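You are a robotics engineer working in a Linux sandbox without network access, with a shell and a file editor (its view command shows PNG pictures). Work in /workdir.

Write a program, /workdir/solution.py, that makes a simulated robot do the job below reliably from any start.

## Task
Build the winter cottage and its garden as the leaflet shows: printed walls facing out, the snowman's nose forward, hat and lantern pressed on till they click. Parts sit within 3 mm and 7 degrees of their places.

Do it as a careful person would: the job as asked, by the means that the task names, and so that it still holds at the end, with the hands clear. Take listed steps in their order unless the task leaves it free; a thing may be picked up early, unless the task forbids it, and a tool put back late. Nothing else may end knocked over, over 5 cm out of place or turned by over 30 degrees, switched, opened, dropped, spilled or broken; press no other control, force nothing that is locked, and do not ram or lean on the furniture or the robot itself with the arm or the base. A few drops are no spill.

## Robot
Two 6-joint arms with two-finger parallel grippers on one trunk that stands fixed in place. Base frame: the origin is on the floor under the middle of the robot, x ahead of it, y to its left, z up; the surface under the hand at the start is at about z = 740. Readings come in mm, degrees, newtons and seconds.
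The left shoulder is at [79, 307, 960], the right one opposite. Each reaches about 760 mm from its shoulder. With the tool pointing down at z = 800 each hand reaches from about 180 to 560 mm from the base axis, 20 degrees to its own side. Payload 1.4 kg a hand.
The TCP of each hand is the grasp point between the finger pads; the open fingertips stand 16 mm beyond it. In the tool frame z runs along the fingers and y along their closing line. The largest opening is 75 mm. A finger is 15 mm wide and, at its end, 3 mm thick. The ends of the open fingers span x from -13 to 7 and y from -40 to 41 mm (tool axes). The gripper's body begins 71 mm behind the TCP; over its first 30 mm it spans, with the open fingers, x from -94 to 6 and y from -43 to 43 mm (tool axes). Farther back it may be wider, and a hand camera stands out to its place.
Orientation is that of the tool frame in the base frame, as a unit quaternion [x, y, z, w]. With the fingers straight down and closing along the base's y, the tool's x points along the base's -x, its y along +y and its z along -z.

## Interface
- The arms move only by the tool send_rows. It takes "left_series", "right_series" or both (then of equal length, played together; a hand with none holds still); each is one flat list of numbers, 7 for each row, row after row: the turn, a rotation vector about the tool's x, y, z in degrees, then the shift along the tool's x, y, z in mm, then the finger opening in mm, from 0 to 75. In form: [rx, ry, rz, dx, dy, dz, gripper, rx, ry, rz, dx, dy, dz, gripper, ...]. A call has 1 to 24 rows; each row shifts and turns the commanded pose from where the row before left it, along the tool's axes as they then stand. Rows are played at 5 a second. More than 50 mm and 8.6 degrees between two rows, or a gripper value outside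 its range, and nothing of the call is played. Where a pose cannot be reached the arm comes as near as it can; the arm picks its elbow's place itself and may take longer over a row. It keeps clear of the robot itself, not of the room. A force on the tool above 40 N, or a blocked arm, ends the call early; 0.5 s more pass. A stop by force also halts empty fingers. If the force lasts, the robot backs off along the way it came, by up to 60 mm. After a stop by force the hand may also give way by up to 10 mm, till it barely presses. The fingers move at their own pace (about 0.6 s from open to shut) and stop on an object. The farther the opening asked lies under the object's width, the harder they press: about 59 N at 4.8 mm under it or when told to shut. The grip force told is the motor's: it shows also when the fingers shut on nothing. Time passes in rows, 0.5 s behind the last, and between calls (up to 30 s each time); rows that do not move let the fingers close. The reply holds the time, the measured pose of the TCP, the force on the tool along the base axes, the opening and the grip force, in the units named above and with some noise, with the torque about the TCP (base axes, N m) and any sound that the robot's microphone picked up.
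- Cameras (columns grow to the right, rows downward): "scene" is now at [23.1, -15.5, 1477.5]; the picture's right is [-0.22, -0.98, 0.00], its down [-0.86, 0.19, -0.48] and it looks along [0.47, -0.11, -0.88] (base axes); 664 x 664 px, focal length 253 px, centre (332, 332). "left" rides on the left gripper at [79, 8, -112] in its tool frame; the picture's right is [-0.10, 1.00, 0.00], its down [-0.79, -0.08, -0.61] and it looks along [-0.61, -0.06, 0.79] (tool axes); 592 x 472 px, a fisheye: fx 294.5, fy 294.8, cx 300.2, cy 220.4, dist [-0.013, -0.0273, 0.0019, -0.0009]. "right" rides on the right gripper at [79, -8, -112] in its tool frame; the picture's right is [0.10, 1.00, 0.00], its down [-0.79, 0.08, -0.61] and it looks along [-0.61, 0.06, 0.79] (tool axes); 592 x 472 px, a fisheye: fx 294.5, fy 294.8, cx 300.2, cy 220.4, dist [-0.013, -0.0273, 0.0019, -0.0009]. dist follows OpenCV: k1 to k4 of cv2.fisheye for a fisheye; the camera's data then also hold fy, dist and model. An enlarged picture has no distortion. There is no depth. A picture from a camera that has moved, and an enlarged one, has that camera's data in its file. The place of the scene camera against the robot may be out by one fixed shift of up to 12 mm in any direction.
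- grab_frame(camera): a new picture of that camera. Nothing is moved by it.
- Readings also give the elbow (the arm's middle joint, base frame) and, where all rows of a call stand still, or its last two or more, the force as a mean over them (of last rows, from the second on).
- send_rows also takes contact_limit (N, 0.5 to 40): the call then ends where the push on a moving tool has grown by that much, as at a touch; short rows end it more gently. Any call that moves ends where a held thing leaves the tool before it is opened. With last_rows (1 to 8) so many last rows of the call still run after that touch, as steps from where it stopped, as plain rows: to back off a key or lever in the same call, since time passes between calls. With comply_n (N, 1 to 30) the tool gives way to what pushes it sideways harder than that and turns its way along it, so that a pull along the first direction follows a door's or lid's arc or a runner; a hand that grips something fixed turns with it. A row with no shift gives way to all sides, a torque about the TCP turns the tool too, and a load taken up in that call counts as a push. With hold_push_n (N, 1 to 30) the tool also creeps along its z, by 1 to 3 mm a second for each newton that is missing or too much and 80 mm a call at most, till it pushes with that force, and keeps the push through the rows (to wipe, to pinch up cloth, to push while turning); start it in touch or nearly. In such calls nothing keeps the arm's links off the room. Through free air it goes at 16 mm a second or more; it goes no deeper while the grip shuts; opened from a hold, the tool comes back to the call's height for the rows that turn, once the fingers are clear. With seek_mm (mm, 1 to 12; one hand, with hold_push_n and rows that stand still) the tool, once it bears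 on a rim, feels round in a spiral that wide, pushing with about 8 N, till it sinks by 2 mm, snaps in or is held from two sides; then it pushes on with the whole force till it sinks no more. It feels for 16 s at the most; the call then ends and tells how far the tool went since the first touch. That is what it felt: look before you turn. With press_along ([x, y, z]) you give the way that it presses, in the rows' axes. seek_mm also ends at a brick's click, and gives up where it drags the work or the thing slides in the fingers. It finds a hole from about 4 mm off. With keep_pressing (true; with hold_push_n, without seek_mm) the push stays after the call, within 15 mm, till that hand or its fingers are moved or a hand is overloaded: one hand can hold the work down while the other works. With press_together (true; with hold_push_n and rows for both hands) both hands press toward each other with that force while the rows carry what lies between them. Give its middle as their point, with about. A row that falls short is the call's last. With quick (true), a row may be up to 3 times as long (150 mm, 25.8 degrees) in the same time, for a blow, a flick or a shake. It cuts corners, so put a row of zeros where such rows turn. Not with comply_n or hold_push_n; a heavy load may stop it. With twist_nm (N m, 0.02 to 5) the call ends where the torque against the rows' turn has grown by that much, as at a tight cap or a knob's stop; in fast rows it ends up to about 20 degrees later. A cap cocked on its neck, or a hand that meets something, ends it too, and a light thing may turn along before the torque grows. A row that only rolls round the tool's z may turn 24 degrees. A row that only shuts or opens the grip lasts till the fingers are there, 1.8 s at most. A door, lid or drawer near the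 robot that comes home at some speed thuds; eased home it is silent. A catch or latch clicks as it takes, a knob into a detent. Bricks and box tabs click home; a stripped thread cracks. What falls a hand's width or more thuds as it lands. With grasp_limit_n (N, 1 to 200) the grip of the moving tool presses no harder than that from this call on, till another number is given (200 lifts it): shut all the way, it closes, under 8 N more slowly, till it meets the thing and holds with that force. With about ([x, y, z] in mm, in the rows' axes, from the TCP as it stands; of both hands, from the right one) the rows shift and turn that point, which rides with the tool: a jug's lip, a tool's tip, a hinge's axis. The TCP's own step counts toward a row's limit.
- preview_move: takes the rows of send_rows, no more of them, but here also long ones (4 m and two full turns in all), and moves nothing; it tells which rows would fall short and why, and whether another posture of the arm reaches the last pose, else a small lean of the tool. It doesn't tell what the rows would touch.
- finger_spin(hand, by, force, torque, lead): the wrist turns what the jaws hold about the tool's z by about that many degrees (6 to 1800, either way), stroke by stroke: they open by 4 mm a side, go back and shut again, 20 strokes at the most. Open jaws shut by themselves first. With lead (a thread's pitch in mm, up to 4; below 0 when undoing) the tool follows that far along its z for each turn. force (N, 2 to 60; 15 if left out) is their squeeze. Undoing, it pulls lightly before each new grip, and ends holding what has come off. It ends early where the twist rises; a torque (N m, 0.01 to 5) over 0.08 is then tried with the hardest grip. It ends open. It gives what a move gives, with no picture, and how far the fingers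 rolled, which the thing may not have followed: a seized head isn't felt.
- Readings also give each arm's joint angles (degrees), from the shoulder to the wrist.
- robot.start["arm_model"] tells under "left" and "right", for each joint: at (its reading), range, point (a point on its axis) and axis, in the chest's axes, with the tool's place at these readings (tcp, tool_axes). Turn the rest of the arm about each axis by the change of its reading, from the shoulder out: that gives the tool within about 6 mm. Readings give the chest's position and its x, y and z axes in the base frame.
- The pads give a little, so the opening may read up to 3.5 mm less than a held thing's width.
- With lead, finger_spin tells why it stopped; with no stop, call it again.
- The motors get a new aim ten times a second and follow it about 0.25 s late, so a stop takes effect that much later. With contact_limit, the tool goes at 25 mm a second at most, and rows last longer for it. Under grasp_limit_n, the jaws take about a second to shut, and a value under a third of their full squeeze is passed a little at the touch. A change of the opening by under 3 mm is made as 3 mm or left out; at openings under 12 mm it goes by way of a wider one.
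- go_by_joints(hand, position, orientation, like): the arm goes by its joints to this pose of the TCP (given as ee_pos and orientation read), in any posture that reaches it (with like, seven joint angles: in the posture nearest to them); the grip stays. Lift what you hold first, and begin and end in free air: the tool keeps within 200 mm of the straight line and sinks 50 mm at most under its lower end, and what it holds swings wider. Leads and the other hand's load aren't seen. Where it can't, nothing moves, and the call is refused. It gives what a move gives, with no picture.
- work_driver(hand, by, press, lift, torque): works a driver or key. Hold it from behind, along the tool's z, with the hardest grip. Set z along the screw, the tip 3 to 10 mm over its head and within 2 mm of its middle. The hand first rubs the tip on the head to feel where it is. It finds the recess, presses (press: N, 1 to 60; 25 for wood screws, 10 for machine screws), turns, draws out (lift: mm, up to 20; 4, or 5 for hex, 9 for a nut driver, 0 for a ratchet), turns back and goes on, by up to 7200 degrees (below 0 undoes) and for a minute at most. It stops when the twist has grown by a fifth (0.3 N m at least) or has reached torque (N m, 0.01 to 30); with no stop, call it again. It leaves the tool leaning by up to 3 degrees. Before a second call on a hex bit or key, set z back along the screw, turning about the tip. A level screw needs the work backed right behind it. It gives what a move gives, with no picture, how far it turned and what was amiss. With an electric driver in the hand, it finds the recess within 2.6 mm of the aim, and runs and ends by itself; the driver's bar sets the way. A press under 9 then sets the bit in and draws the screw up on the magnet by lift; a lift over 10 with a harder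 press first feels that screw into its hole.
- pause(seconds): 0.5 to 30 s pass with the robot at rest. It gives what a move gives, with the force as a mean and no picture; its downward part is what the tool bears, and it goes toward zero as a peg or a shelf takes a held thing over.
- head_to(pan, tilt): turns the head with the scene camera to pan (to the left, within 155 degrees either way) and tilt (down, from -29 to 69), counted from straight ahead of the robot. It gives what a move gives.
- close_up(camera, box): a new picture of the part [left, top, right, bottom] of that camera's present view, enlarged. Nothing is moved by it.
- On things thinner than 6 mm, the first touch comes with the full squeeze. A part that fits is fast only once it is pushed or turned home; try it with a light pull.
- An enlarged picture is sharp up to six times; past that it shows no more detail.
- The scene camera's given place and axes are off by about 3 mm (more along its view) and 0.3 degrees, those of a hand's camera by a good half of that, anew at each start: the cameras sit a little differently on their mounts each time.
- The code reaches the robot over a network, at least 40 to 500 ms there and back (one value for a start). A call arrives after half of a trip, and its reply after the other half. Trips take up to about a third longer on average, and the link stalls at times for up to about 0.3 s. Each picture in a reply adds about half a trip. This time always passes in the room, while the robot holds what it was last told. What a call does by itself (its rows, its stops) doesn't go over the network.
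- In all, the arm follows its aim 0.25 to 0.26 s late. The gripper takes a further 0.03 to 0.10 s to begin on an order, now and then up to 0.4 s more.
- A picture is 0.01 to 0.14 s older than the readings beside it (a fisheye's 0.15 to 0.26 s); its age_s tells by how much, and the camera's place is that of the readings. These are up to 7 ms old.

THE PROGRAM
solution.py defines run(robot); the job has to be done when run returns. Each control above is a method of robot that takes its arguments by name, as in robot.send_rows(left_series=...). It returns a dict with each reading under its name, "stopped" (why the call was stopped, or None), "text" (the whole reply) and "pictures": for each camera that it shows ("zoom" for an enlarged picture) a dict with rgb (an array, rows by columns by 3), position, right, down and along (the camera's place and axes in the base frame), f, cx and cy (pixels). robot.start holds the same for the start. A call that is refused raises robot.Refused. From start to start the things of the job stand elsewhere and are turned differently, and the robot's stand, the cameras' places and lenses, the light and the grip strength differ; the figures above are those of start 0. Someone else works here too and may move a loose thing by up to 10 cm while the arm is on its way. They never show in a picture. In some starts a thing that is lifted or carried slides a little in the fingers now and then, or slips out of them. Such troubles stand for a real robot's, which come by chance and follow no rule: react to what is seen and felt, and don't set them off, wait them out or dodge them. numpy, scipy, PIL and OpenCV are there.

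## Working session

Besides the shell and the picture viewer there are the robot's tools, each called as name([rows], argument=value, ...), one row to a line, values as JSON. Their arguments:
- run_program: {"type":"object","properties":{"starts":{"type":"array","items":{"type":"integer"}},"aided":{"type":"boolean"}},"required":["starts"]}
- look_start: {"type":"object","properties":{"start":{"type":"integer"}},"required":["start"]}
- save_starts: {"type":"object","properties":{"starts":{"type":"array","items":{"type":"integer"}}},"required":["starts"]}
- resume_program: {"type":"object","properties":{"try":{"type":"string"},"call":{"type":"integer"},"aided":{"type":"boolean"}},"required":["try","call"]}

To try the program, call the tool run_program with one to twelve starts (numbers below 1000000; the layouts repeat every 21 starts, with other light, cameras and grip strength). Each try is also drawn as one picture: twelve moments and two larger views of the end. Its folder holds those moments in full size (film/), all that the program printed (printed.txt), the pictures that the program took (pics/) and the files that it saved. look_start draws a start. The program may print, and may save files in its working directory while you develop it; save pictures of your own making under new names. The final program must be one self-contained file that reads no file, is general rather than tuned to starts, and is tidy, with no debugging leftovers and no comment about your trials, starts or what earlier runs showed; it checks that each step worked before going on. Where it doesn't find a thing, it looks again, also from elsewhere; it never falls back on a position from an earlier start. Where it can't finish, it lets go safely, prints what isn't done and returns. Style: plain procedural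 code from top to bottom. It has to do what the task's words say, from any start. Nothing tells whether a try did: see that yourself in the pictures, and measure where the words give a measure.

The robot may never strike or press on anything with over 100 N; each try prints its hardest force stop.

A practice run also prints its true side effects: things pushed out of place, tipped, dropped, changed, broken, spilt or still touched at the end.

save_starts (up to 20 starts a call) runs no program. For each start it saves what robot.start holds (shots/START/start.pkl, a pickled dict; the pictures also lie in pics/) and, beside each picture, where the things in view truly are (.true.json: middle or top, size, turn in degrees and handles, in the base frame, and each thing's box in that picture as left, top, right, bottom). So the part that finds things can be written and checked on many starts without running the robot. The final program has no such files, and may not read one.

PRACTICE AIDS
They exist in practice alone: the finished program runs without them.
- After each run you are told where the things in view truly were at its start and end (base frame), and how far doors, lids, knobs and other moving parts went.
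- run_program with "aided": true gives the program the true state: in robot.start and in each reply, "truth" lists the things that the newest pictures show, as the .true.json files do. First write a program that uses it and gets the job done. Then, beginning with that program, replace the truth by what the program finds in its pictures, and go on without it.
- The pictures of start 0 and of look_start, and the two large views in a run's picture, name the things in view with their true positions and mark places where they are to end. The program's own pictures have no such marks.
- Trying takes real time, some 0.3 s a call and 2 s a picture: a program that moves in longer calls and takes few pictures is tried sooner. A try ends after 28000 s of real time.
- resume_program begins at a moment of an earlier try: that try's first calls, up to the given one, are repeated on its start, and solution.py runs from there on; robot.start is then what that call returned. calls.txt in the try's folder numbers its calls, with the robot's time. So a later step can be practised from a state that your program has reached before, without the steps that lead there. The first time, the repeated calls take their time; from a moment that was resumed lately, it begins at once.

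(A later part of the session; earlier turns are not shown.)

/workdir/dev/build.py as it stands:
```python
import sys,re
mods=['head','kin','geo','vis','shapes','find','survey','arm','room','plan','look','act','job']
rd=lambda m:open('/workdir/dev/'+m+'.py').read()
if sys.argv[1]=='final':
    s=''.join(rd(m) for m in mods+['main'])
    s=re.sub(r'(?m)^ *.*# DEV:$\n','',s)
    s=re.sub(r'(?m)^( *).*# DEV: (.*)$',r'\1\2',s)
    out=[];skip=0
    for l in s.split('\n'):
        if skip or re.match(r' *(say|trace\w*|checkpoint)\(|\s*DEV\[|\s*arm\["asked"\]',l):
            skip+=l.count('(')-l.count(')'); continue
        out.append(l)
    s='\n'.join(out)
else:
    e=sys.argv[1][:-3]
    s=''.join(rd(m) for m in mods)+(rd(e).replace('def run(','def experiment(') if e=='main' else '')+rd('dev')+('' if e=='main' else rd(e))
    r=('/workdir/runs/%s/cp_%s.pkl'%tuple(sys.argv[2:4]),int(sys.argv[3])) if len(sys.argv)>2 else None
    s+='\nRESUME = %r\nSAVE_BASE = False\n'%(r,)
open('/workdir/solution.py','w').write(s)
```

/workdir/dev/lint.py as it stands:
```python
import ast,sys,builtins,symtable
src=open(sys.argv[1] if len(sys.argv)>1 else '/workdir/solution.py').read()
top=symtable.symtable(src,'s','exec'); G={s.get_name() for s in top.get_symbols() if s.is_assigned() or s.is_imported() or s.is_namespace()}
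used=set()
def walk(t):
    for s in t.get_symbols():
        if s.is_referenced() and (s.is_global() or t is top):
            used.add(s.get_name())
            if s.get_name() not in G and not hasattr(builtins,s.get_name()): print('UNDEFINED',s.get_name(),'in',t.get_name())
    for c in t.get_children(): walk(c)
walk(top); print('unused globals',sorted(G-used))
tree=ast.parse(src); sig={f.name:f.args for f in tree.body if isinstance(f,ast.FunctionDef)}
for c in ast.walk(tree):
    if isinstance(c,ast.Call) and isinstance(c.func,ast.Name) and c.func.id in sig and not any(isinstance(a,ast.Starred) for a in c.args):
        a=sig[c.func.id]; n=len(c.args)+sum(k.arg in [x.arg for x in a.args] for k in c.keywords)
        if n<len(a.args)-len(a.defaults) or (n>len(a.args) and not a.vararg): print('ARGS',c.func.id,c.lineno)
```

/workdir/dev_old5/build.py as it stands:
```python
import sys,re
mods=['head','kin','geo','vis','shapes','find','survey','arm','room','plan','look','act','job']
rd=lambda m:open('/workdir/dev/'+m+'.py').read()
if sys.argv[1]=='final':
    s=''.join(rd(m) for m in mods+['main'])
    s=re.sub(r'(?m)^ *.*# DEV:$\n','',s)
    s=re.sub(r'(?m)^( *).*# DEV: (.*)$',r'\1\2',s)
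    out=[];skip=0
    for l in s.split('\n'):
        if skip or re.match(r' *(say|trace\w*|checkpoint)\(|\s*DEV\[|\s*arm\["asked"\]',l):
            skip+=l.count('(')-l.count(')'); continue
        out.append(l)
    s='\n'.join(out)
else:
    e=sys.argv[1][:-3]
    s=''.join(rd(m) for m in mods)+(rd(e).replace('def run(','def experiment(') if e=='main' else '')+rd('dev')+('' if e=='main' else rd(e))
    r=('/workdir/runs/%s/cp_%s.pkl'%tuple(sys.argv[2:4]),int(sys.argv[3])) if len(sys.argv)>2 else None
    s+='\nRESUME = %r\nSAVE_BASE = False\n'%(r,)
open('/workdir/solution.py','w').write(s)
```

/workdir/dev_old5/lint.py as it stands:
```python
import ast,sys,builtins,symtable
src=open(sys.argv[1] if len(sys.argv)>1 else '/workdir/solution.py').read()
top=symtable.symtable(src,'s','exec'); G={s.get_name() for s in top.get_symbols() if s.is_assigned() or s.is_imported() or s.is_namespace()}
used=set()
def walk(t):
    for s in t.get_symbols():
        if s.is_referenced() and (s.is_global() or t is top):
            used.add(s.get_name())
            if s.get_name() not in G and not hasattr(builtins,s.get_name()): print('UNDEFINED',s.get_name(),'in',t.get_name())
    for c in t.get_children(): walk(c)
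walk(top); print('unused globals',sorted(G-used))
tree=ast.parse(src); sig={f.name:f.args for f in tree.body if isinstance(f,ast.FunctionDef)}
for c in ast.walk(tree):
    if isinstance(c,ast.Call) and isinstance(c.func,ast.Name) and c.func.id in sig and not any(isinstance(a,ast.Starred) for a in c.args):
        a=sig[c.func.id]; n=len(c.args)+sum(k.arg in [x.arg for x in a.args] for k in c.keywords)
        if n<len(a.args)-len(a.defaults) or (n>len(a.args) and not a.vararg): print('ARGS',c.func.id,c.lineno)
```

View /workdir/pics/a.png

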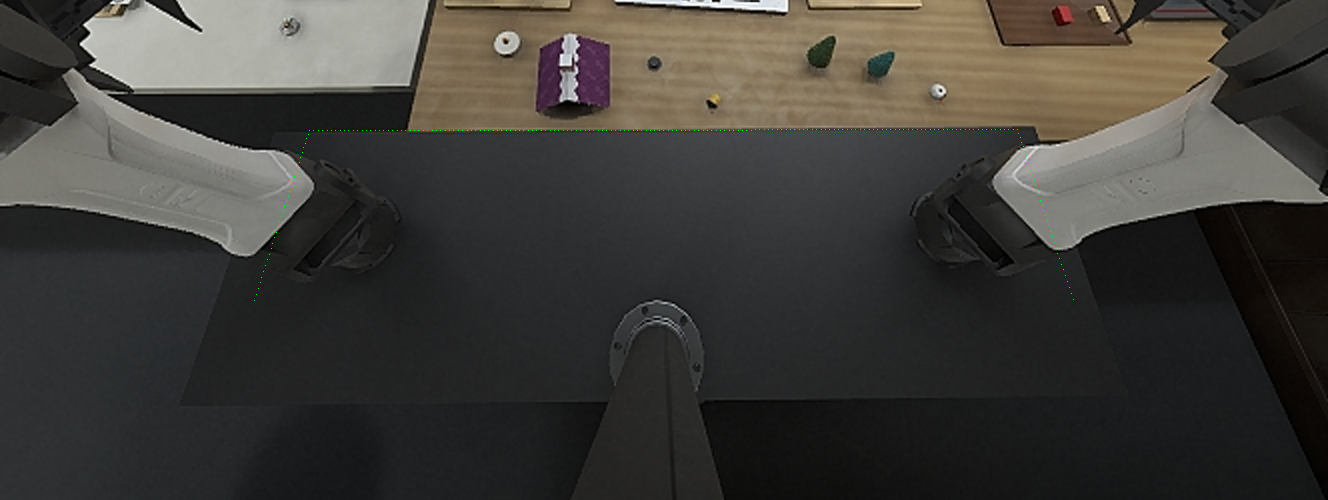

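```bash
cd /workdir; ls; cp -r dev dev_old6; cd dev; wc -l *.py; python3 build.py main.py; python3 lint.py; wc -l ../solution.py; df -h /workdir | tail -1; free -m
```

```text
dev
dev_old1
dev_old2
dev_old3
dev_old4
dev_old5
pics
runs
shots
solution.py
start0
   381 act.py
   307 arm.py
    50 base_exp.py
    19 build.py
   134 dev.py
    38 e1.py
   138 e10.py
    23 e11.py
    18 e12.py
    20 e13.py
    22 e14.py
    25 e15.py
    15 e16.py
     7 e17.py
    15 e2.py
    26 e3.py
    48 e4.py
    51 e5.py
    42 e6.py
    36 e7.py
    22 e8.py
    48 e9.py
     7 ed.py
   118 find.py
   192 geo.py
     8 head.py
   180 job.py
   112 kin.py
    52 lib.py
    16 lint.py
   381 look.py
    43 main.py
    13 map.py
    20 ortho.py
    29 pl.py
    27 pl2.py
   220 plan.py
   142 room.py
   203 shapes.py
    14 sheet.py
   210 survey.py
   194 vis.py
  3666 total
unused globals ['copy', 'os', 'run', 'sys', 'trace_miss', 'truth', 'which_start']
2828 ../solution.py
/dev/vda        252G  6.3G   75G   8% /
               total        used        free      shared  buff/cache   available
Mem:            3984         383        3227          13         632        3601
Swap:              0           0           0
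```

```bash
cd /workdir/dev; cat main.py; cat job.py
```

```text
def do_step(cell, name):
    """Does one step of the leaflet. The gables may lean till the roof is due."""
    if name == "tea light":
        clear_the_way(cell)
    if name in DRAGS:
        draw_near(cell, DRAGS[name])
    for gable in GABLES * (name == "roof"):
        make_sure(cell, gable)
    make_sure(cell, name, 4.5 if name in GABLES else 2.1)


def guarded(cell, work, name):
    """Does a piece of the job. If it is broken off, the hands put down what they hold."""
    try:
        work(cell, name)
    except (cell["robot"].Refused, ValueError) as trouble:
        say("CRASH", __import__("traceback").format_exc()[-500:])
        print("broken off at the %s: %s" % (name, trouble))
        for arm in cell["arms"].values():
            sync_command(cell, arm)
            if arm["holds"]:
                handling(set_aside, cell, arm)


def run(robot):
    cell = restore(robot, *RESUME) if RESUME else prepare(robot)  # DEV: cell = prepare(robot)
    if cell is None:
        print("not done: anything, as the base, the rack and the holder weren't all found")
        return
    for name in STEPS:
        if cell["things"][name]["done"]: continue  # DEV:
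        checkpoint(cell, name)
        guarded(cell, do_step, name)
    checkpoint(cell, "review")
    for name in STEPS:
        if name not in NEEDS["roof"]:
            guarded(cell, make_sure, name)
    park(cell)
    checkpoint(cell, "end")
    missing = [name for name in STEPS if not cell["things"][name]["done"]]
    print("not done: " + ", ".join(missing) if missing else "every part was seen in its place")


# ---------------------------------------------------------------- the job

GABLES = ("door gable", "window gable")
NEEDS = {"roof": ("tea light", "side wall 1", "side wall 2") + GABLES, "lantern": ("lamp post",),
         "snowman head": ("snowman body",), "hat": ("snowman head",)}
DRAGS = {"door gable": "rack", "window gable": "base"}  # which board may be drawn nearer before a step
STEP_TIME, JOB_TIME, MOST_STOPS = 450, 2700, 6  # seconds, and stops by force, after which the robot gives up


def handling(work, cell, *details):
    """Does a piece of work with a part in hand. If the part is dropped, that is noted and the result is False."""
    try:
        return work(cell, *details)
    except Dropped:
        note_drop(cell)
        return False


def carry(cell, name, move):
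    """Makes one planned move with a part. Tells whether the part then stands where the move was to end."""
    arm = move["arm"]
    say("plan", name, arm["hand"], "goal" if move["last leg"] else move["stop"][0], round(move["cost"], 1),
        inverse(arm["hand"], move["tool"]).round())
    done = take(cell, name, arm, move["tool"]) and put(cell, arm, *move["stop"])
    if arm["holds"]:
        set_aside(cell, arm)
    return done


def clear_the_way(cell, board=None, T=None):
    """Puts those loose parts aside that would be hard to take in their turn, or that a board would run into."""
    for name in LOOSE:
        for _ in range(3):
            move = plan_aside(cell, name, board, T)
            if move is None or handling(carry, cell, name, move):
                break
            if cell["things"][name]["T"] is None:
                search(cell, name)


def drag(cell, board, T, name, arm, tool):
    """Grips a wall that stands in a board, and draws the board to T by it."""
    things = cell["things"]
    say("DRAG", board, name, arm["hand"], (T - things[board]["T"])[:2, 3], heading(inv(things[board]["T"]) @ T))
    if grasp(cell, name, arm, tool):
        start, before = tool_pose(arm), things[board]["T"]
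        slot = inv(before) @ things[name]["T"]
        poses = between(start, T @ inv(before) @ start, eased(10))
        way = (poses[-1] - start)[:3, 3]
        pull = (5 if board == "base" else 2) * way / max(np.linalg.norm(way), 10)
        follow(cell, arm, poses, np.outer(np.minimum(np.arange(len(poses)) / 4, 1), pull))
        move_board(cell, board, tool_pose(arm) @ inv(start) @ before)
        let_go(cell, arm, board, slot)
        if not sight_board(cell, arm, [hand_view(cell, arm)], board, things[board]["T"][:3, 3]):
            find_board_again(cell, board)
        say("dragged", (things[board]["T"] - T)[:2, 3], heading(inv(T) @ things[board]["T"]))


def draw_near(cell, board):
    """Draws a board a little nearer if its far slots are barely in reach."""
    T = plan_drag(cell, board)
    if T is None:
        return
    clear_the_way(cell, board, T)
    for _ in range(4):
        handle, off = plan_handle(cell, board, T), inv(cell["things"][board]["T"]) @ T
        if handle is None or np.linalg.norm(off[:3, 3]) < 7 and abs(heading(off)) < 4:
            return
        handling(drag, cell, board, T, *handle)


def off_place(cell, name, T):
    return apart(cell["things"][name], pose_on(cell, *STEPS[name]), T)


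def in_place(cell, name):
    """Whether a part stands in its slot or hole or on its pin, though it may lean or be turned."""
    thing = cell["things"][name]
    return thing["on"] == "base" and off_place(cell, name, thing["T"])[0] < 3


def inspect(cell, name, within, arm=None):
    """Looks whether a part sits within so many mm of its place; if it seems not to, also from elsewhere."""
    thing, eyes, amiss = cell["things"][name], [], []
    for attempt in range(4):
        if attempt or arm is None:
            arm = look_at_part(cell, name, eyes)
        found = sight_seated(cell, arm, name, *STEPS[name], 1.5) if arm else None
        if found and found["shows"] and found["share"] > 0.5 - 0.03 * attempt:
            _, shift, angle = off_place(cell, name, found["T"])
            clear = np.degrees(np.sqrt(found["cov"][5, 5])) < 2.5
            say("check", name, "shift %.1f angle %.1f" % (shift, angle), clear)
            if name in CLICKED or clear and shift < within and angle < 2.5 + within:
                return True
            amiss += [found["T"]] * bool(clear)
            if len(amiss) == 2:
                break
    say("BAD", name, len(amiss))
    if amiss:
        thing["T"] = amiss[-1]
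    else:
        forget(thing)
    return False


def set_right(cell, name, move):
    """Grips a part that leans or is turned in its place, and rights it there. Tells whether it did."""
    arm, (on, place) = move["arm"], STEPS[name]
    say("ADJUST", name, arm["hand"], round(move["cost"], 1))
    if not grasp(cell, name, arm, move["tool"]):
        return False
    places = place @ likenesses(cell["things"][name]["kind"])
    place = places[(pose_on(cell, on, places) * load_pose(cell, arm))[:, :3, :3].sum((1, 2)).argmax()]
    goal = pose_on(cell, on, place)
    steer(cell, arm, goal, ((0, 0, 1.5), 6, (0, 0, 0)))
    inch(cell, arm, tool_for(cell, arm, goal, (0, 0, 1.5))[0], (0, 0, 0), 1.2, per_degree=0.5)
    let_go(cell, arm, on, place)
    return True


def clock(cell):
    return max(arm["t"] for arm in cell["arms"].values())


def install(cell, name, within):
    """Brings a part to its place, by way of stopovers where need be. Tells whether it is then seen to sit right."""
    thing, end, rightings = cell["things"][name], min(clock(cell) + STEP_TIME, JOB_TIME), 0
    for _ in range(12):
        if clock(cell) > end or cell["stops"] > MOST_STOPS or rightings == 3 or thing["T"] is None and not search(cell, name):
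            break
        foot, shift, angle = off_place(cell, name, thing["T"]) + (np.inf if name in CLICKED else 0)
        if shift < 1.2 and angle < 2.5:
            if inspect(cell, name, within):
                return True
            continue
        move = plan_move(cell, name)
        if move is None:
            say("NO PLAN", name)
            if thing["on"] or thing["not at"]:
                break
            forget(thing)
        elif move["last leg"] and foot < 1.8 and angle < 30:
            rightings += 1
            if handling(set_right, cell, name, move) and inspect(cell, name, within, move["arm"]):
                return True
        elif handling(carry, cell, name, move) and move["last leg"] and inspect(cell, name, within, move["arm"]):
            return True
    return False


def make_sure(cell, name, within=2.1):
    """Installs a part if all that it needs is in place; one that was installed before is looked at again."""
    thing = cell["things"][name]
    if not (thing["done"] and inspect(cell, name, within)):
        thing["done"] = all(in_place(cell, other) for other in NEEDS.get(name, ())) and install(cell, name, within)
    say("RESULT", name, thing["done"])


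def prepare(robot):
    """Surveys the table and learns the arms' errors. Returns all that is known, or None if the kit isn't found."""
    cell = {"robot": robot, "forms": kit_shapes(), "things": {}, "grips": {}, "stops": 0,
            "arms": {hand: new_arm(robot.start, hand) for hand in SIDE}}
    DEV["cell"] = cell
    for arm in cell["arms"].values():
        sync_command(cell, arm)
    for pan, tilt in ((0, 60), (-12, 55), (12, 65), (0, 50)):
        robot.head_to(pan=pan, tilt=tilt)
        if survey(cell):
            break
    else:
        return None
    for arm in cell["arms"].values():
        calibrate(cell, arm)
    say("front", cell["front"], "band", np.round(cell["band"]), [a["errors"][:3].round() for a in cell["arms"].values()])
    for name in LOOSE:
        if not (cell["things"][name]["sure"] or confirm(cell, name)):
            search(cell, name)
    return cell
```

run_program(starts=[42,44,45,46,48,97,56,61,26,33,38,39], aided=true)

```text
start 42: the program ran to its end; ended at 1656 s after 864 calls; force stops 0; side effects: none; picture: runs/030_start42/film.png
truly, at the start (base frame, mm): snowy garden base middle [529.0, -127.0, 749.0], turned -89.0 degrees; door gable middle [563.0, 191.0, 800.0], turned -91.0 degrees; window gable middle [603.0, 190.0, 800.0], turned -91.0 degrees; side wall middle [483.0, 193.0, 780.0], turned -91.0 degrees; side wall middle [523.0, 192.0, 780.0], turned -91.0 degrees; picket fence middle [481.0, 89.0, 767.0], turned -91.0 degrees; picket fence middle [521.0, 88.0, 767.0], turned -91.0 degrees; picket fence middle [561.0, 87.0, 767.0], turned -91.0 degrees; picket fence middle [601.0, 86.0, 767.0], turned -91.0 degrees; cottage roof middle [365.0, 117.0, 778.0], turned 95.0 degrees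; battery tea light middle [320.0, -8.0, 758.0], turned -101.0 degrees; green paper tree middle [394.0, -213.0, 788.0], turned -12.0 degrees; teal paper tree middle [349.0, -382.0, 779.0], turned 179.0 degrees; gold paper tree middle [389.0, -319.0, 770.0], turned 101.0 degrees; snowman body middle [571.0, -509.0, 772.0], turned -165.0 degrees; snowman head middle [369.0, -146.0, 749.0], turned 153.0 degrees
truly, at the end (base frame, mm): snowy garden base middle [495.0, -127.0, 749.0], turned -90.0 degrees; door gable middle [495.0, -128.0, 802.0], turned -90.0 degrees; window gable middle [566.0, -127.0, 802.0], turned 90.0 degrees; side wall middle [530.0, -166.0, 782.0], turned 0.0 degrees; side wall middle [530.0, -89.0, 782.0], turned 180.0 degrees; picket fence middle [461.0, -245.0, 769.0], turned -180.0 degrees; picket fence middle [461.0, -11.0, 769.0], turned 0.0 degrees; picket fence middle [419.0, -196.0, 769.0], turned -90.0 degrees; picket fence middle [419.0, -59.0, 769.0], turned -90.0 degrees; cottage roof middle [530.0, -128.0, 845.0], turned 90.0 degrees; green paper tree middle [550.0, -33.0, 796.0], turned -12.0 degrees; teal paper tree middle [551.0, -221.0, 787.0], turned -161.0 degrees; gold paper tree middle [478.0, -50.0, 778.0], turned -158.0 degrees; snowman body middle [461.0, -198.0, 780.0], turned -104.0 degrees; snowman head middle [458.0, -198.0, 797.0], turned -91.0 degrees; lamp post middle [457.0, -89.0, 783.0], turned -47.0 degrees
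every part was seen in its place

start 44: the program ran to its end; ended at 1617 s after 825 calls; force stops 0; side effects: none; picture: runs/030_start44/film.png
truly, at the start (base frame, mm): snowy garden base middle [436.0, -49.0, 749.0], turned -95.0 degrees; door gable middle [456.0, 260.0, 800.0], turned -87.0 degrees; window gable middle [495.0, 262.0, 800.0], turned -87.0 degrees; side wall middle [376.0, 255.0, 780.0], turned -87.0 degrees; side wall middle [416.0, 258.0, 780.0], turned -87.0 degrees; picket fence middle [382.0, 151.0, 767.0], turned -87.0 degrees; picket fence middle [422.0, 154.0, 767.0], turned -87.0 degrees; picket fence middle [462.0, 156.0, 767.0], turned -87.0 degrees; picket fence middle [502.0, 159.0, 767.0], turned -87.0 degrees; cottage roof middle [259.0, 193.0, 778.0], turned -86.0 degrees; battery tea light middle [248.0, 28.0, 758.0], turned -26.0 degrees; green paper tree middle [291.0, -320.0, 788.0], turned -99.0 degrees; teal paper tree middle [304.0, -235.0, 779.0], turned -44.0 degrees; snowman body middle [309.0, -401.0, 772.0], turned -17.0 degrees; snowman head middle [280.0, -138.0, 749.0], turned 177.0 degrees; lamp post middle [508.0, -304.0, 780.0], turned -142.0 degrees
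truly, at the end (base frame, mm): snowy garden base middle [436.0, -49.0, 749.0], turned -95.0 degrees; door gable middle [436.0, -49.0, 802.0], turned -95.0 degrees; side wall middle [474.0, -14.0, 782.0], turned 175.0 degrees; picket fence middle [391.0, -162.0, 769.0], turned 174.0 degrees; picket fence middle [413.0, 71.0, 769.0], turned -5.0 degrees; picket fence middle [354.0, -110.0, 769.0], turned -95.0 degrees; picket fence middle [367.0, 26.0, 769.0], turned -96.0 degrees; cottage roof middle [470.0, -52.0, 844.0], turned -95.0 degrees; green paper tree middle [501.0, 39.0, 796.0], turned -134.0 degrees; teal paper tree middle [483.0, -148.0, 787.0], turned -70.0 degrees; gold paper tree middle [427.0, 30.0, 778.0], turned -29.0 degrees; snowman body middle [396.0, -115.0, 780.0], turned 78.0 degrees; snowman head middle [392.0, -114.0, 797.0], turned -94.0 degrees; lamp post middle [402.0, -7.0, 783.0], turned 74.0 degrees; gate post middle [362.0, -19.0, 775.0], turned -95.0 degrees; gate post middle [358.0, -65.0, 775.0], turned -5.0 degrees
every part was seen in its place

start 45: the program ran to its end; ended at 1505 s after 788 calls; force stops 0; side effects: none; picture: runs/030_start45/film.png
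truly, at the start (base frame, mm): snowy garden base middle [396.0, -67.0, 749.0], turned -97.0 degrees; door gable middle [463.0, 265.0, 800.0], turned -85.0 degrees; window gable middle [502.0, 268.0, 800.0], turned -85.0 degrees; side wall middle [383.0, 258.0, 780.0], turned -85.0 degrees; side wall middle [423.0, 261.0, 780.0], turned -85.0 degrees; picket fence middle [392.0, 154.0, 767.0], turned -85.0 degrees; picket fence middle [432.0, 158.0, 767.0], turned -85.0 degrees; picket fence middle [472.0, 161.0, 767.0], turned -85.0 degrees; picket fence middle [512.0, 165.0, 767.0], turned -85.0 degrees; cottage roof middle [251.0, 168.0, 778.0], turned -99.0 degrees; battery tea light middle [223.0, -159.0, 758.0], turned -81.0 degrees; green paper tree middle [654.0, -246.0, 788.0], turned -159.0 degrees; teal paper tree middle [597.0, -476.0, 779.0], turned 110.0 degrees; gold paper tree middle [388.0, -434.0, 770.0], turned 168.0 degrees; snowman body middle [582.0, -237.0, 772.0], turned 9.0 degrees; snowman head middle [238.0, 1.0, 749.0], turned -95.0 degrees
truly, at the end (base frame, mm): snowy garden base middle [396.0, -66.0, 749.0], turned -97.0 degrees; door gable middle [396.0, -67.0, 802.0], turned -98.0 degrees; window gable middle [464.0, -76.0, 802.0], turned 82.0 degrees; side wall middle [435.0, -33.0, 782.0], turned 173.0 degrees; picket fence middle [347.0, -178.0, 769.0], turned 173.0 degrees; picket fence middle [377.0, 54.0, 769.0], turned -8.0 degrees; picket fence middle [311.0, -124.0, 769.0], turned -97.0 degrees; picket fence middle [329.0, 10.0, 769.0], turned -97.0 degrees; cottage roof middle [430.0, -71.0, 844.0], turned -98.0 degrees; green paper tree middle [463.0, 19.0, 796.0], turned 174.0 degrees; teal paper tree middle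 [439.0, -167.0, 787.0], turned 75.0 degrees; gold paper tree middle [390.0, 13.0, 778.0], turned -38.0 degrees; snowman body middle [352.0, -131.0, 780.0], turned 33.0 degrees; snowman head middle [349.0, -131.0, 797.0], turned -98.0 degrees; lamp post middle [368.0, -27.0, 784.0], turned -144.0 degrees; gate post middle [324.0, -34.0, 775.0], turned -7.0 degrees
not done: lamp post

start 46: the program ran to its end; ended at 1492 s after 815 calls; force stops 0; side effects: none; picture: runs/030_start46/film.png
truly, at the start (base frame, mm): snowy garden base middle [370.0, -60.0, 749.0], turned -90.0 degrees; door gable middle [455.0, 272.0, 800.0], turned -92.0 degrees; window gable middle [495.0, 271.0, 800.0], turned -92.0 degrees; side wall middle [376.0, 275.0, 780.0], turned -92.0 degrees; side wall middle [416.0, 273.0, 780.0], turned -92.0 degrees; picket fence middle [372.0, 171.0, 767.0], turned -92.0 degrees; picket fence middle [412.0, 169.0, 767.0], turned -92.0 degrees; picket fence middle [452.0, 168.0, 767.0], turned -92.0 degrees; picket fence middle [492.0, 167.0, 767.0], turned -92.0 degrees; cottage roof middle [232.0, 149.0, 778.0], turned -81.0 degrees; battery tea light middle [266.0, 292.0, 758.0], turned -69.0 degrees; green paper tree middle [236.0, -373.0, 788.0], turned -154.0 degrees; teal paper tree middle [501.0, -462.0, 779.0], turned 179.0 degrees; gold paper tree middle [532.0, -319.0, 770.0], turned -9.0 degrees; snowman body middle [508.0, -36.0, 772.0], turned -48.0 degrees; snowman head middle [228.0, -173.0, 749.0], turned 86.0 degrees
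truly, at the end (base frame, mm): snowy garden base middle [370.0, -60.0, 749.0], turned -90.0 degrees; door gable middle [371.0, -60.0, 802.0], turned -90.0 degrees; side wall middle [405.0, -21.0, 782.0], turned -180.0 degrees; picket fence middle [336.0, -177.0, 769.0], turned -180.0 degrees; picket fence middle [335.0, 57.0, 769.0], turned 0.0 degrees; picket fence middle [294.0, -128.0, 769.0], turned -90.0 degrees; picket fence middle [293.0, 8.0, 769.0], turned -90.0 degrees; cottage roof middle [405.0, -60.0, 844.0], turned -90.0 degrees; green paper tree middle [426.0, 34.0, 796.0], turned -84.0 degrees; teal paper tree middle [426.0, -154.0, 787.0], turned -161.0 degrees; gold paper tree middle [354.0, 18.0, 778.0], turned 71.0 degrees; snowman body middle [336.0, -129.0, 780.0], turned -97.0 degrees; snowman head middle [333.0, -129.0, 797.0], turned -90.0 degrees; lamp post middle [332.0, -22.0, 783.0], turned -156.0 degrees; gate post middle [294.0, -37.0, 775.0], turned 1.0 degrees; gate post middle [294.0, -83.0, 775.0], turned 0.0 degrees
every part was seen in its place

start 48: the program ran to its end; ended at 1803 s after 1006 calls; force stops 0; side effects: none; picture: runs/030_start48/film.png
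truly, at the start (base frame, mm): snowy garden base middle [530.0, 119.0, 749.0], turned 3.0 degrees; door gable middle [579.0, 398.0, 800.0], turned -95.0 degrees; window gable middle [619.0, 395.0, 800.0], turned -95.0 degrees; side wall middle [499.0, 405.0, 780.0], turned -95.0 degrees; side wall middle [539.0, 402.0, 780.0], turned -95.0 degrees; picket fence middle [490.0, 302.0, 767.0], turned -95.0 degrees; picket fence middle [530.0, 298.0, 767.0], turned -95.0 degrees; picket fence middle [570.0, 295.0, 767.0], turned -95.0 degrees; picket fence middle [610.0, 291.0, 767.0], turned -95.0 degrees; cottage roof middle [360.0, 315.0, 778.0], turned -97.0 degrees; battery tea light middle [321.0, -50.0, 758.0], turned -132.0 degrees; green paper tree middle [627.0, -24.0, 788.0], turned 143.0 degrees; teal paper tree middle [565.0, -35.0, 779.0], turned -124.0 degrees; gold paper tree middle [393.0, -215.0, 770.0], turned 81.0 degrees; snowman body middle [337.0, 137.0, 772.0], turned 143.0 degrees; snowman head middle [408.0, -154.0, 749.0], turned -124.0 degrees
truly, at the end (base frame, mm): snowy garden base middle [497.0, 120.0, 749.0], turned 10.0 degrees; door gable middle [497.0, 120.0, 802.0], turned 10.0 degrees; window gable middle [485.0, 188.0, 802.0], turned -170.0 degrees; side wall middle [453.0, 148.0, 782.0], turned -80.0 degrees; picket fence middle [618.0, 106.0, 769.0], turned 99.0 degrees; picket fence middle [388.0, 66.0, 769.0], turned 100.0 degrees; picket fence middle [577.0, 56.0, 769.0], turned 10.0 degrees; picket fence middle [443.0, 33.0, 769.0], turned -170.0 degrees; cottage roof middle [491.0, 154.0, 844.0], turned -170.0 degrees; green paper tree middle [395.0, 160.0, 796.0], turned -173.0 degrees; teal paper tree middle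 [580.0, 190.0, 787.0], turned 176.0 degrees; gold paper tree middle [423.0, 91.0, 778.0], turned 93.0 degrees; snowman body middle [571.0, 98.0, 780.0], turned 106.0 degrees; snowman head middle [572.0, 95.0, 797.0], turned 12.0 degrees; lamp post middle [466.0, 76.0, 783.0], turned -77.0 degrees; gate post middle [487.0, 40.0, 775.0], turned 10.0 degrees
every part was seen in its place

start 97: the program ran to its end; ended at 1431 s after 761 calls; force stops 0; side effects: none; picture: runs/030_start97/film.png
truly, at the start (base frame, mm): snowy garden base middle [470.0, -60.0, 749.0], turned -90.0 degrees; door gable middle [518.0, 258.0, 800.0], turned -90.0 degrees; window gable middle [558.0, 258.0, 800.0], turned -90.0 degrees; side wall middle [438.0, 258.0, 780.0], turned -90.0 degrees; side wall middle [478.0, 258.0, 780.0], turned -90.0 degrees; picket fence middle [438.0, 154.0, 767.0], turned -90.0 degrees; picket fence middle [478.0, 154.0, 767.0], turned -90.0 degrees; picket fence middle [518.0, 154.0, 767.0], turned -90.0 degrees; picket fence middle [558.0, 154.0, 767.0], turned -90.0 degrees; cottage roof middle [301.0, 184.0, 778.0], turned -18.0 degrees; battery tea light middle [330.0, 13.0, 758.0], turned -85.0 degrees; green paper tree middle [594.0, -191.0, 788.0], turned 3.0 degrees; teal paper tree middle [693.0, -326.0, 779.0], turned 136.0 degrees; gold paper tree middle [320.0, -208.0, 770.0], turned 3.0 degrees; snowman body middle [712.0, -447.0, 772.0], turned -165.0 degrees; snowman head middle [358.0, -353.0, 749.0], turned 156.0 degrees
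truly, at the end (base frame, mm): snowy garden base middle [470.0, -60.0, 749.0], turned -90.0 degrees; door gable middle [468.0, -60.0, 802.0], turned -90.0 degrees; window gable middle [540.0, -60.0, 802.0], turned 90.0 degrees; side wall middle [505.0, -21.0, 782.0], turned 180.0 degrees; picket fence middle [436.0, -177.0, 769.0], turned 0.0 degrees; picket fence middle [436.0, 57.0, 769.0], turned 0.0 degrees; picket fence middle [394.0, -128.0, 769.0], turned -90.0 degrees; picket fence middle [394.0, 8.0, 769.0], turned -90.0 degrees; cottage roof middle [504.0, -60.0, 845.0], turned -90.0 degrees; green paper tree middle [526.0, 34.0, 796.0], turned 2.0 degrees; teal paper tree middle [526.0, -154.0, 787.0], turned 155.0 degrees; gold paper tree middle [453.0, 18.0, 778.0], turned 3.0 degrees; snowman body middle [436.0, -130.0, 780.0], turned -114.0 degrees; snowman head middle [433.0, -130.0, 797.0], turned -91.0 degrees; lamp post middle [432.0, -23.0, 783.0], turned -35.0 degrees; gate post middle [394.0, -37.0, 775.0], turned -90.0 degrees
every part was seen in its place

start 56: the program ran to its end; ended at 1910 s after 912 calls; force stops 0; side effects: none; picture: runs/030_start56/film.png
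truly, at the start (base frame, mm): snowy garden base middle [520.0, -110.0, 749.0], turned -90.0 degrees; door gable middle [592.0, 200.0, 800.0], turned -91.0 degrees; window gable middle [632.0, 200.0, 800.0], turned -91.0 degrees; side wall middle [512.0, 201.0, 780.0], turned -91.0 degrees; side wall middle [552.0, 201.0, 780.0], turned -91.0 degrees; picket fence middle [511.0, 97.0, 767.0], turned -91.0 degrees; picket fence middle [551.0, 97.0, 767.0], turned -91.0 degrees; picket fence middle [591.0, 96.0, 767.0], turned -91.0 degrees; picket fence middle [631.0, 96.0, 767.0], turned -91.0 degrees; cottage roof middle [405.0, 135.0, 778.0], turned -106.0 degrees; battery tea light middle [352.0, -49.0, 758.0], turned -152.0 degrees; green paper tree middle [638.0, -484.0, 788.0], turned -162.0 degrees; teal paper tree middle [340.0, -201.0, 779.0], turned 171.0 degrees; gold paper tree middle [691.0, -415.0, 770.0], turned -135.0 degrees; snowman body middle [455.0, -428.0, 772.0], turned 177.0 degrees; snowman head middle [360.0, -138.0, 749.0], turned 61.0 degrees
truly, at the end (base frame, mm): snowy garden base middle [491.0, -112.0, 749.0], turned -90.0 degrees; door gable middle [491.0, -112.0, 802.0], turned -91.0 degrees; window gable middle [560.0, -112.0, 802.0], turned 89.0 degrees; side wall middle [525.0, -150.0, 782.0], turned 0.0 degrees; side wall middle [526.0, -73.0, 782.0], turned 180.0 degrees; picket fence middle [456.0, -229.0, 769.0], turned 0.0 degrees; picket fence middle [458.0, 5.0, 769.0], turned 0.0 degrees; picket fence middle [414.0, -179.0, 769.0], turned -90.0 degrees; picket fence middle [415.0, -44.0, 769.0], turned -90.0 degrees; cottage roof middle [525.0, -112.0, 845.0], turned -90.0 degrees; green paper tree middle [547.0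, -18.0, 796.0], turned -152.0 degrees; teal paper tree middle [546.0, -207.0, 787.0], turned 154.0 degrees; gold paper tree middle [475.0, -34.0, 778.0], turned -156.0 degrees; snowman body middle [456.0, -182.0, 780.0], turned 169.0 degrees; snowman head middle [453.0, -182.0, 797.0], turned -88.0 degrees; lamp post middle [453.0, -73.0, 783.0], turned 140.0 degrees
every part was seen in its place

start 61: the program ran to its end; ended at 1560 s after 714 calls; force stops 0; side effects: none; picture: runs/030_start61/film.png
truly, at the start (base frame, mm): snowy garden base middle [418.0, -12.0, 749.0], turned -89.0 degrees; door gable middle [485.0, 322.0, 800.0], turned -92.0 degrees; window gable middle [525.0, 320.0, 800.0], turned -92.0 degrees; side wall middle [405.0, 325.0, 780.0], turned -92.0 degrees; side wall middle [445.0, 323.0, 780.0], turned -92.0 degrees; picket fence middle [401.0, 221.0, 767.0], turned -92.0 degrees; picket fence middle [441.0, 219.0, 767.0], turned -92.0 degrees; picket fence middle [481.0, 218.0, 767.0], turned -92.0 degrees; picket fence middle [521.0, 216.0, 767.0], turned -92.0 degrees; cottage roof middle [288.0, 293.0, 778.0], turned 122.0 degrees; battery tea light middle [269.0, 99.0, 758.0], turned 117.0 degrees; green paper tree middle [237.0, -231.0, 788.0], turned 170.0 degrees; teal paper tree middle [612.0, -196.0, 779.0], turned 80.0 degrees; gold paper tree middle [217.0, -119.0, 770.0], turned 28.0 degrees; snowman body middle [630.0, -318.0, 772.0], turned 118.0 degrees; snowman head middle [217.0, 46.0, 749.0], turned 2.0 degrees
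truly, at the end (base frame, mm): snowy garden base middle [418.0, -12.0, 749.0], turned -89.0 degrees; door gable middle [418.0, -12.0, 802.0], turned -89.0 degrees; side wall middle [452.0, 27.0, 782.0], turned -179.0 degrees; picket fence middle [386.0, -130.0, 769.0], turned 2.0 degrees; picket fence middle [381.0, 104.0, 769.0], turned 1.0 degrees; picket fence middle [343.0, -82.0, 769.0], turned -89.0 degrees; picket fence middle [340.0, 54.0, 769.0], turned -89.0 degrees; cottage roof middle [454.0, -11.0, 844.0], turned 91.0 degrees; green paper tree middle [471.0, 83.0, 796.0], turned -138.0 degrees; teal paper tree middle [475.0, -105.0, 787.0], turned 91.0 degrees; gold paper tree middle [399.0, 65.0, 778.0], turned 40.0 degrees; snowman body middle [386.0, -83.0, 780.0], turned 164.0 degrees; snowman head middle [383.0, -83.0, 797.0], turned -88.0 degrees; lamp post middle [379.0, 25.0, 783.0], turned -125.0 degrees; gate post middle [341.0, 9.0, 775.0], turned -89.0 degrees; gate post middle [342.0, -37.0, 775.0], turned 1.0 degrees
every part was seen in its place

start 26: the program ran to its end; ended at 1351 s after 745 calls; force stops 0; side effects: none; picture: runs/030_start26/film.png
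truly, at the start (base frame, mm): snowy garden base middle [442.0, -62.0, 749.0], turned -92.0 degrees; door gable middle [530.0, 253.0, 800.0], turned -100.0 degrees; window gable middle [570.0, 246.0, 800.0], turned -100.0 degrees; side wall middle [452.0, 266.0, 780.0], turned -100.0 degrees; side wall middle [491.0, 260.0, 780.0], turned -100.0 degrees; picket fence middle [434.0, 164.0, 767.0], turned -100.0 degrees; picket fence middle [473.0, 157.0, 767.0], turned -100.0 degrees; picket fence middle [513.0, 150.0, 767.0], turned -100.0 degrees; picket fence middle [552.0, 144.0, 767.0], turned -100.0 degrees; cottage roof middle [332.0, 156.0, 778.0], turned -78.0 degrees; battery tea light middle [363.0, 258.0, 758.0], turned -21.0 degrees; green paper tree middle [553.0, -461.0, 788.0], turned 92.0 degrees; teal paper tree middle [550.0, -315.0, 784.0], turned -90.0 degrees; gold paper tree middle [624.0, -358.0, 770.0], turned -139.0 degrees; snowman body middle [360.0, -351.0, 755.0], turned -154.0 degrees; snowman head middle [300.0, 32.0, 749.0], turned -21.0 degrees
truly, at the end (base frame, mm): snowy garden base middle [442.0, -62.0, 749.0], turned -92.0 degrees; door gable middle [442.0, -62.0, 802.0], turned -92.0 degrees; side wall middle [477.0, -24.0, 782.0], turned 178.0 degrees; picket fence middle [405.0, -178.0, 769.0], turned 178.0 degrees; picket fence middle [411.0, 56.0, 769.0], turned -1.0 degrees; picket fence middle [364.0, -127.0, 769.0], turned -92.0 degrees; picket fence middle [367.0, 9.0, 769.0], turned -91.0 degrees; cottage roof middle [476.0, -63.0, 844.0], turned -92.0 degrees; green paper tree middle [500.0, 30.0, 796.0], turned 120.0 degrees; teal paper tree middle [495.0, -156.0, 787.0], turned -92.0 degrees; gold paper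 tree middle [428.0, 16.0, 778.0], turned -171.0 degrees; snowman body middle [405.0, -130.0, 780.0], turned -33.0 degrees; snowman head middle [402.0, -130.0, 797.0], turned -92.0 degrees; lamp post middle [405.0, -22.0, 783.0], turned -170.0 degrees; gate post middle [366.0, -37.0, 775.0], turned -92.0 degrees; gate post middle [365.0, -83.0, 775.0], turned -1.0 degrees
every part was seen in its place

start 33: the program ran to its end; ended at 1639 s after 862 calls; force stops 0; side effects: none; picture: runs/030_start33/film.png
truly, at the start (base frame, mm): snowy garden base middle [475.0, -145.0, 749.0], turned -87.0 degrees; door gable middle [523.0, 171.0, 800.0], turned -89.0 degrees; window gable middle [563.0, 172.0, 800.0], turned -89.0 degrees; side wall middle [443.0, 170.0, 780.0], turned -89.0 degrees; side wall middle [483.0, 170.0, 780.0], turned -89.0 degrees; picket fence middle [445.0, 66.0, 767.0], turned -89.0 degrees; picket fence middle [485.0, 66.0, 767.0], turned -89.0 degrees; picket fence middle [525.0, 67.0, 767.0], turned -89.0 degrees; picket fence middle [565.0, 68.0, 767.0], turned -89.0 degrees; cottage roof middle [327.0, 119.0, 778.0], turned -118.0 degrees; battery tea light middle [271.0, -36.0, 758.0], turned 167.0 degrees; green paper tree middle [612.0, -340.0, 788.0], turned -116.0 degrees; teal paper tree middle [365.0, -347.0, 779.0], turned 107.0 degrees; gold paper tree middle [309.0, -276.0, 770.0], turned -118.0 degrees; snowman body middle [713.0, -483.0, 772.0], turned -114.0 degrees; snowman head middle [612.0, -200.0, 749.0], turned 154.0 degrees
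truly, at the end (base frame, mm): snowy garden base middle [475.0, -145.0, 749.0], turned -87.0 degrees; door gable middle [475.0, -145.0, 802.0], turned -87.0 degrees; window gable middle [544.0, -142.0, 802.0], turned 93.0 degrees; side wall middle [512.0, -182.0, 782.0], turned 3.0 degrees; side wall middle [508.0, -105.0, 782.0], turned -177.0 degrees; picket fence middle [447.0, -264.0, 769.0], turned -177.0 degrees; picket fence middle [435.0, -30.0, 769.0], turned 3.0 degrees; picket fence middle [402.0, -216.0, 769.0], turned -87.0 degrees; picket fence middle [396.0, -81.0, 769.0], turned -87.0 degrees; cottage roof middle [510.0, -143.0, 844.0], turned -87.0 degrees; green paper tree middle [526.0, -49.0, 796.0], turned -113.0 degrees; teal paper tree middle [535.0, -236.0, 787.0], turned 121.0 degrees; gold paper tree middle [455.0, -68.0, 778.0], turned 5.0 degrees; snowman body middle [445.0, -217.0, 780.0], turned -80.0 degrees; snowman head middle [442.0, -217.0, 797.0], turned -87.0 degrees; lamp post middle [436.0, -109.0, 783.0], turned -2.0 degrees
every part was seen in its place

start 38: the program ran to its end; ended at 1451 s after 771 calls; force stops 0; side effects: none; picture: runs/030_start38/film.png
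truly, at the start (base frame, mm): snowy garden base middle [497.0, -57.0, 749.0], turned -94.0 degrees; door gable middle [546.0, 263.0, 800.0], turned -94.0 degrees; window gable middle [585.0, 260.0, 800.0], turned -94.0 degrees; side wall middle [466.0, 269.0, 780.0], turned -94.0 degrees; side wall middle [506.0, 266.0, 780.0], turned -94.0 degrees; picket fence middle [458.0, 165.0, 767.0], turned -94.0 degrees; picket fence middle [498.0, 162.0, 767.0], turned -94.0 degrees; picket fence middle [538.0, 159.0, 767.0], turned -94.0 degrees; picket fence middle [578.0, 156.0, 767.0], turned -94.0 degrees; cottage roof middle [333.0, 142.0, 778.0], turned -87.0 degrees; battery tea light middle [312.0, 244.0, 758.0], turned 131.0 degrees; green paper tree middle [635.0, -456.0, 788.0], turned 63.0 degrees; teal paper tree middle [683.0, -304.0, 779.0], turned 13.0 degrees; gold paper tree middle [367.0, -413.0, 770.0], turned -18.0 degrees; snowman body middle [352.0, -191.0, 772.0], turned -147.0 degrees; snowman head middle [303.0, -84.0, 749.0], turned -112.0 degrees
truly, at the end (base frame, mm): snowy garden base middle [477.0, -56.0, 749.0], turned -93.0 degrees; door gable middle [478.0, -56.0, 802.0], turned -93.0 degrees; side wall middle [514.0, -20.0, 782.0], turned 177.0 degrees; picket fence middle [437.0, -171.0, 769.0], turned -3.0 degrees; picket fence middle [450.0, 63.0, 769.0], turned -4.0 degrees; picket fence middle [397.0, -119.0, 769.0], turned -94.0 degrees; picket fence middle [405.0, 17.0, 769.0], turned -93.0 degrees; cottage roof middle [512.0, -58.0, 844.0], turned -94.0 degrees; green paper tree middle [539.0, 34.0, 796.0], turned 71.0 degrees; teal paper tree middle [527.0, -153.0, 787.0], turned 39.0 degrees; gold paper tree middle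 [466.0, 23.0, 778.0], turned -141.0 degrees; snowman body middle [439.0, -124.0, 780.0], turned -131.0 degrees; snowman head middle [303.0, -84.0, 749.0], turned -112.0 degrees; lamp post middle [442.0, -16.0, 783.0], turned -15.0 degrees; gate post middle [402.0, -29.0, 775.0], turned -93.0 degrees; gate post middle [400.0, -75.0, 775.0], turned -4.0 degrees
not done: snowman head, hat

start 39: the program ran to its end; ended at 1712 s after 854 calls; force stops 0; side effects: none; picture: runs/030_start39/film.png
truly, at the start (base frame, mm): snowy garden base middle [454.0, -72.0, 749.0], turned -94.0 degrees; door gable middle [468.0, 275.0, 800.0], turned -91.0 degrees; window gable middle [508.0, 274.0, 800.0], turned -91.0 degrees; side wall middle [388.0, 277.0, 780.0], turned -91.0 degrees; side wall middle [428.0, 276.0, 780.0], turned -91.0 degrees; picket fence middle [386.0, 173.0, 767.0], turned -91.0 degrees; picket fence middle [426.0, 172.0, 767.0], turned -91.0 degrees; picket fence middle [466.0, 171.0, 767.0], turned -91.0 degrees; picket fence middle [506.0, 170.0, 767.0], turned -91.0 degrees; cottage roof middle [262.0, 119.0, 778.0], turned -87.0 degrees; battery tea light middle [309.0, 216.0, 758.0], turned 29.0 degrees; green paper tree middle [284.0, -229.0, 788.0], turned -148.0 degrees; teal paper tree middle [268.0, -310.0, 779.0], turned 178.0 degrees; gold paper tree middle [575.0, -327.0, 770.0], turned -95.0 degrees; snowman body middle [444.0, -455.0, 772.0], turned -169.0 degrees; snowman head middle [232.0, -391.0, 749.0], turned -77.0 degrees
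truly, at the end (base frame, mm): snowy garden base middle [454.0, -72.0, 749.0], turned -94.0 degrees; door gable middle [455.0, -72.0, 802.0], turned -94.0 degrees; side wall middle [492.0, -36.0, 782.0], turned 176.0 degrees; picket fence middle [412.0, -186.0, 769.0], turned 176.0 degrees; picket fence middle [429.0, 47.0, 769.0], turned -4.0 degrees; picket fence middle [373.0, -134.0, 769.0], turned -94.0 degrees; picket fence middle [383.0, 1.0, 769.0], turned -94.0 degrees; cottage roof middle [488.0, -74.0, 844.0], turned -94.0 degrees; green paper tree middle [517.0, 17.0, 796.0], turned 171.0 degrees; teal paper tree middle [503.0, -170.0, 787.0], turned -168.0 degrees; gold paper tree middle [444.0, 7.0, 778.0], turned -19.0 degrees; snowman body middle [416.0, -139.0, 780.0], turned -102.0 degrees; snowman head middle [412.0, -139.0, 797.0], turned -94.0 degrees; lamp post middle [424.0, -32.0, 784.0], turned -165.0 degrees; gate post middle [380.0, -44.0, 775.0], turned -94.0 degrees; gate post middle [376.0, -90.0, 775.0], turned -5.0 degrees
not done: lamp post
```

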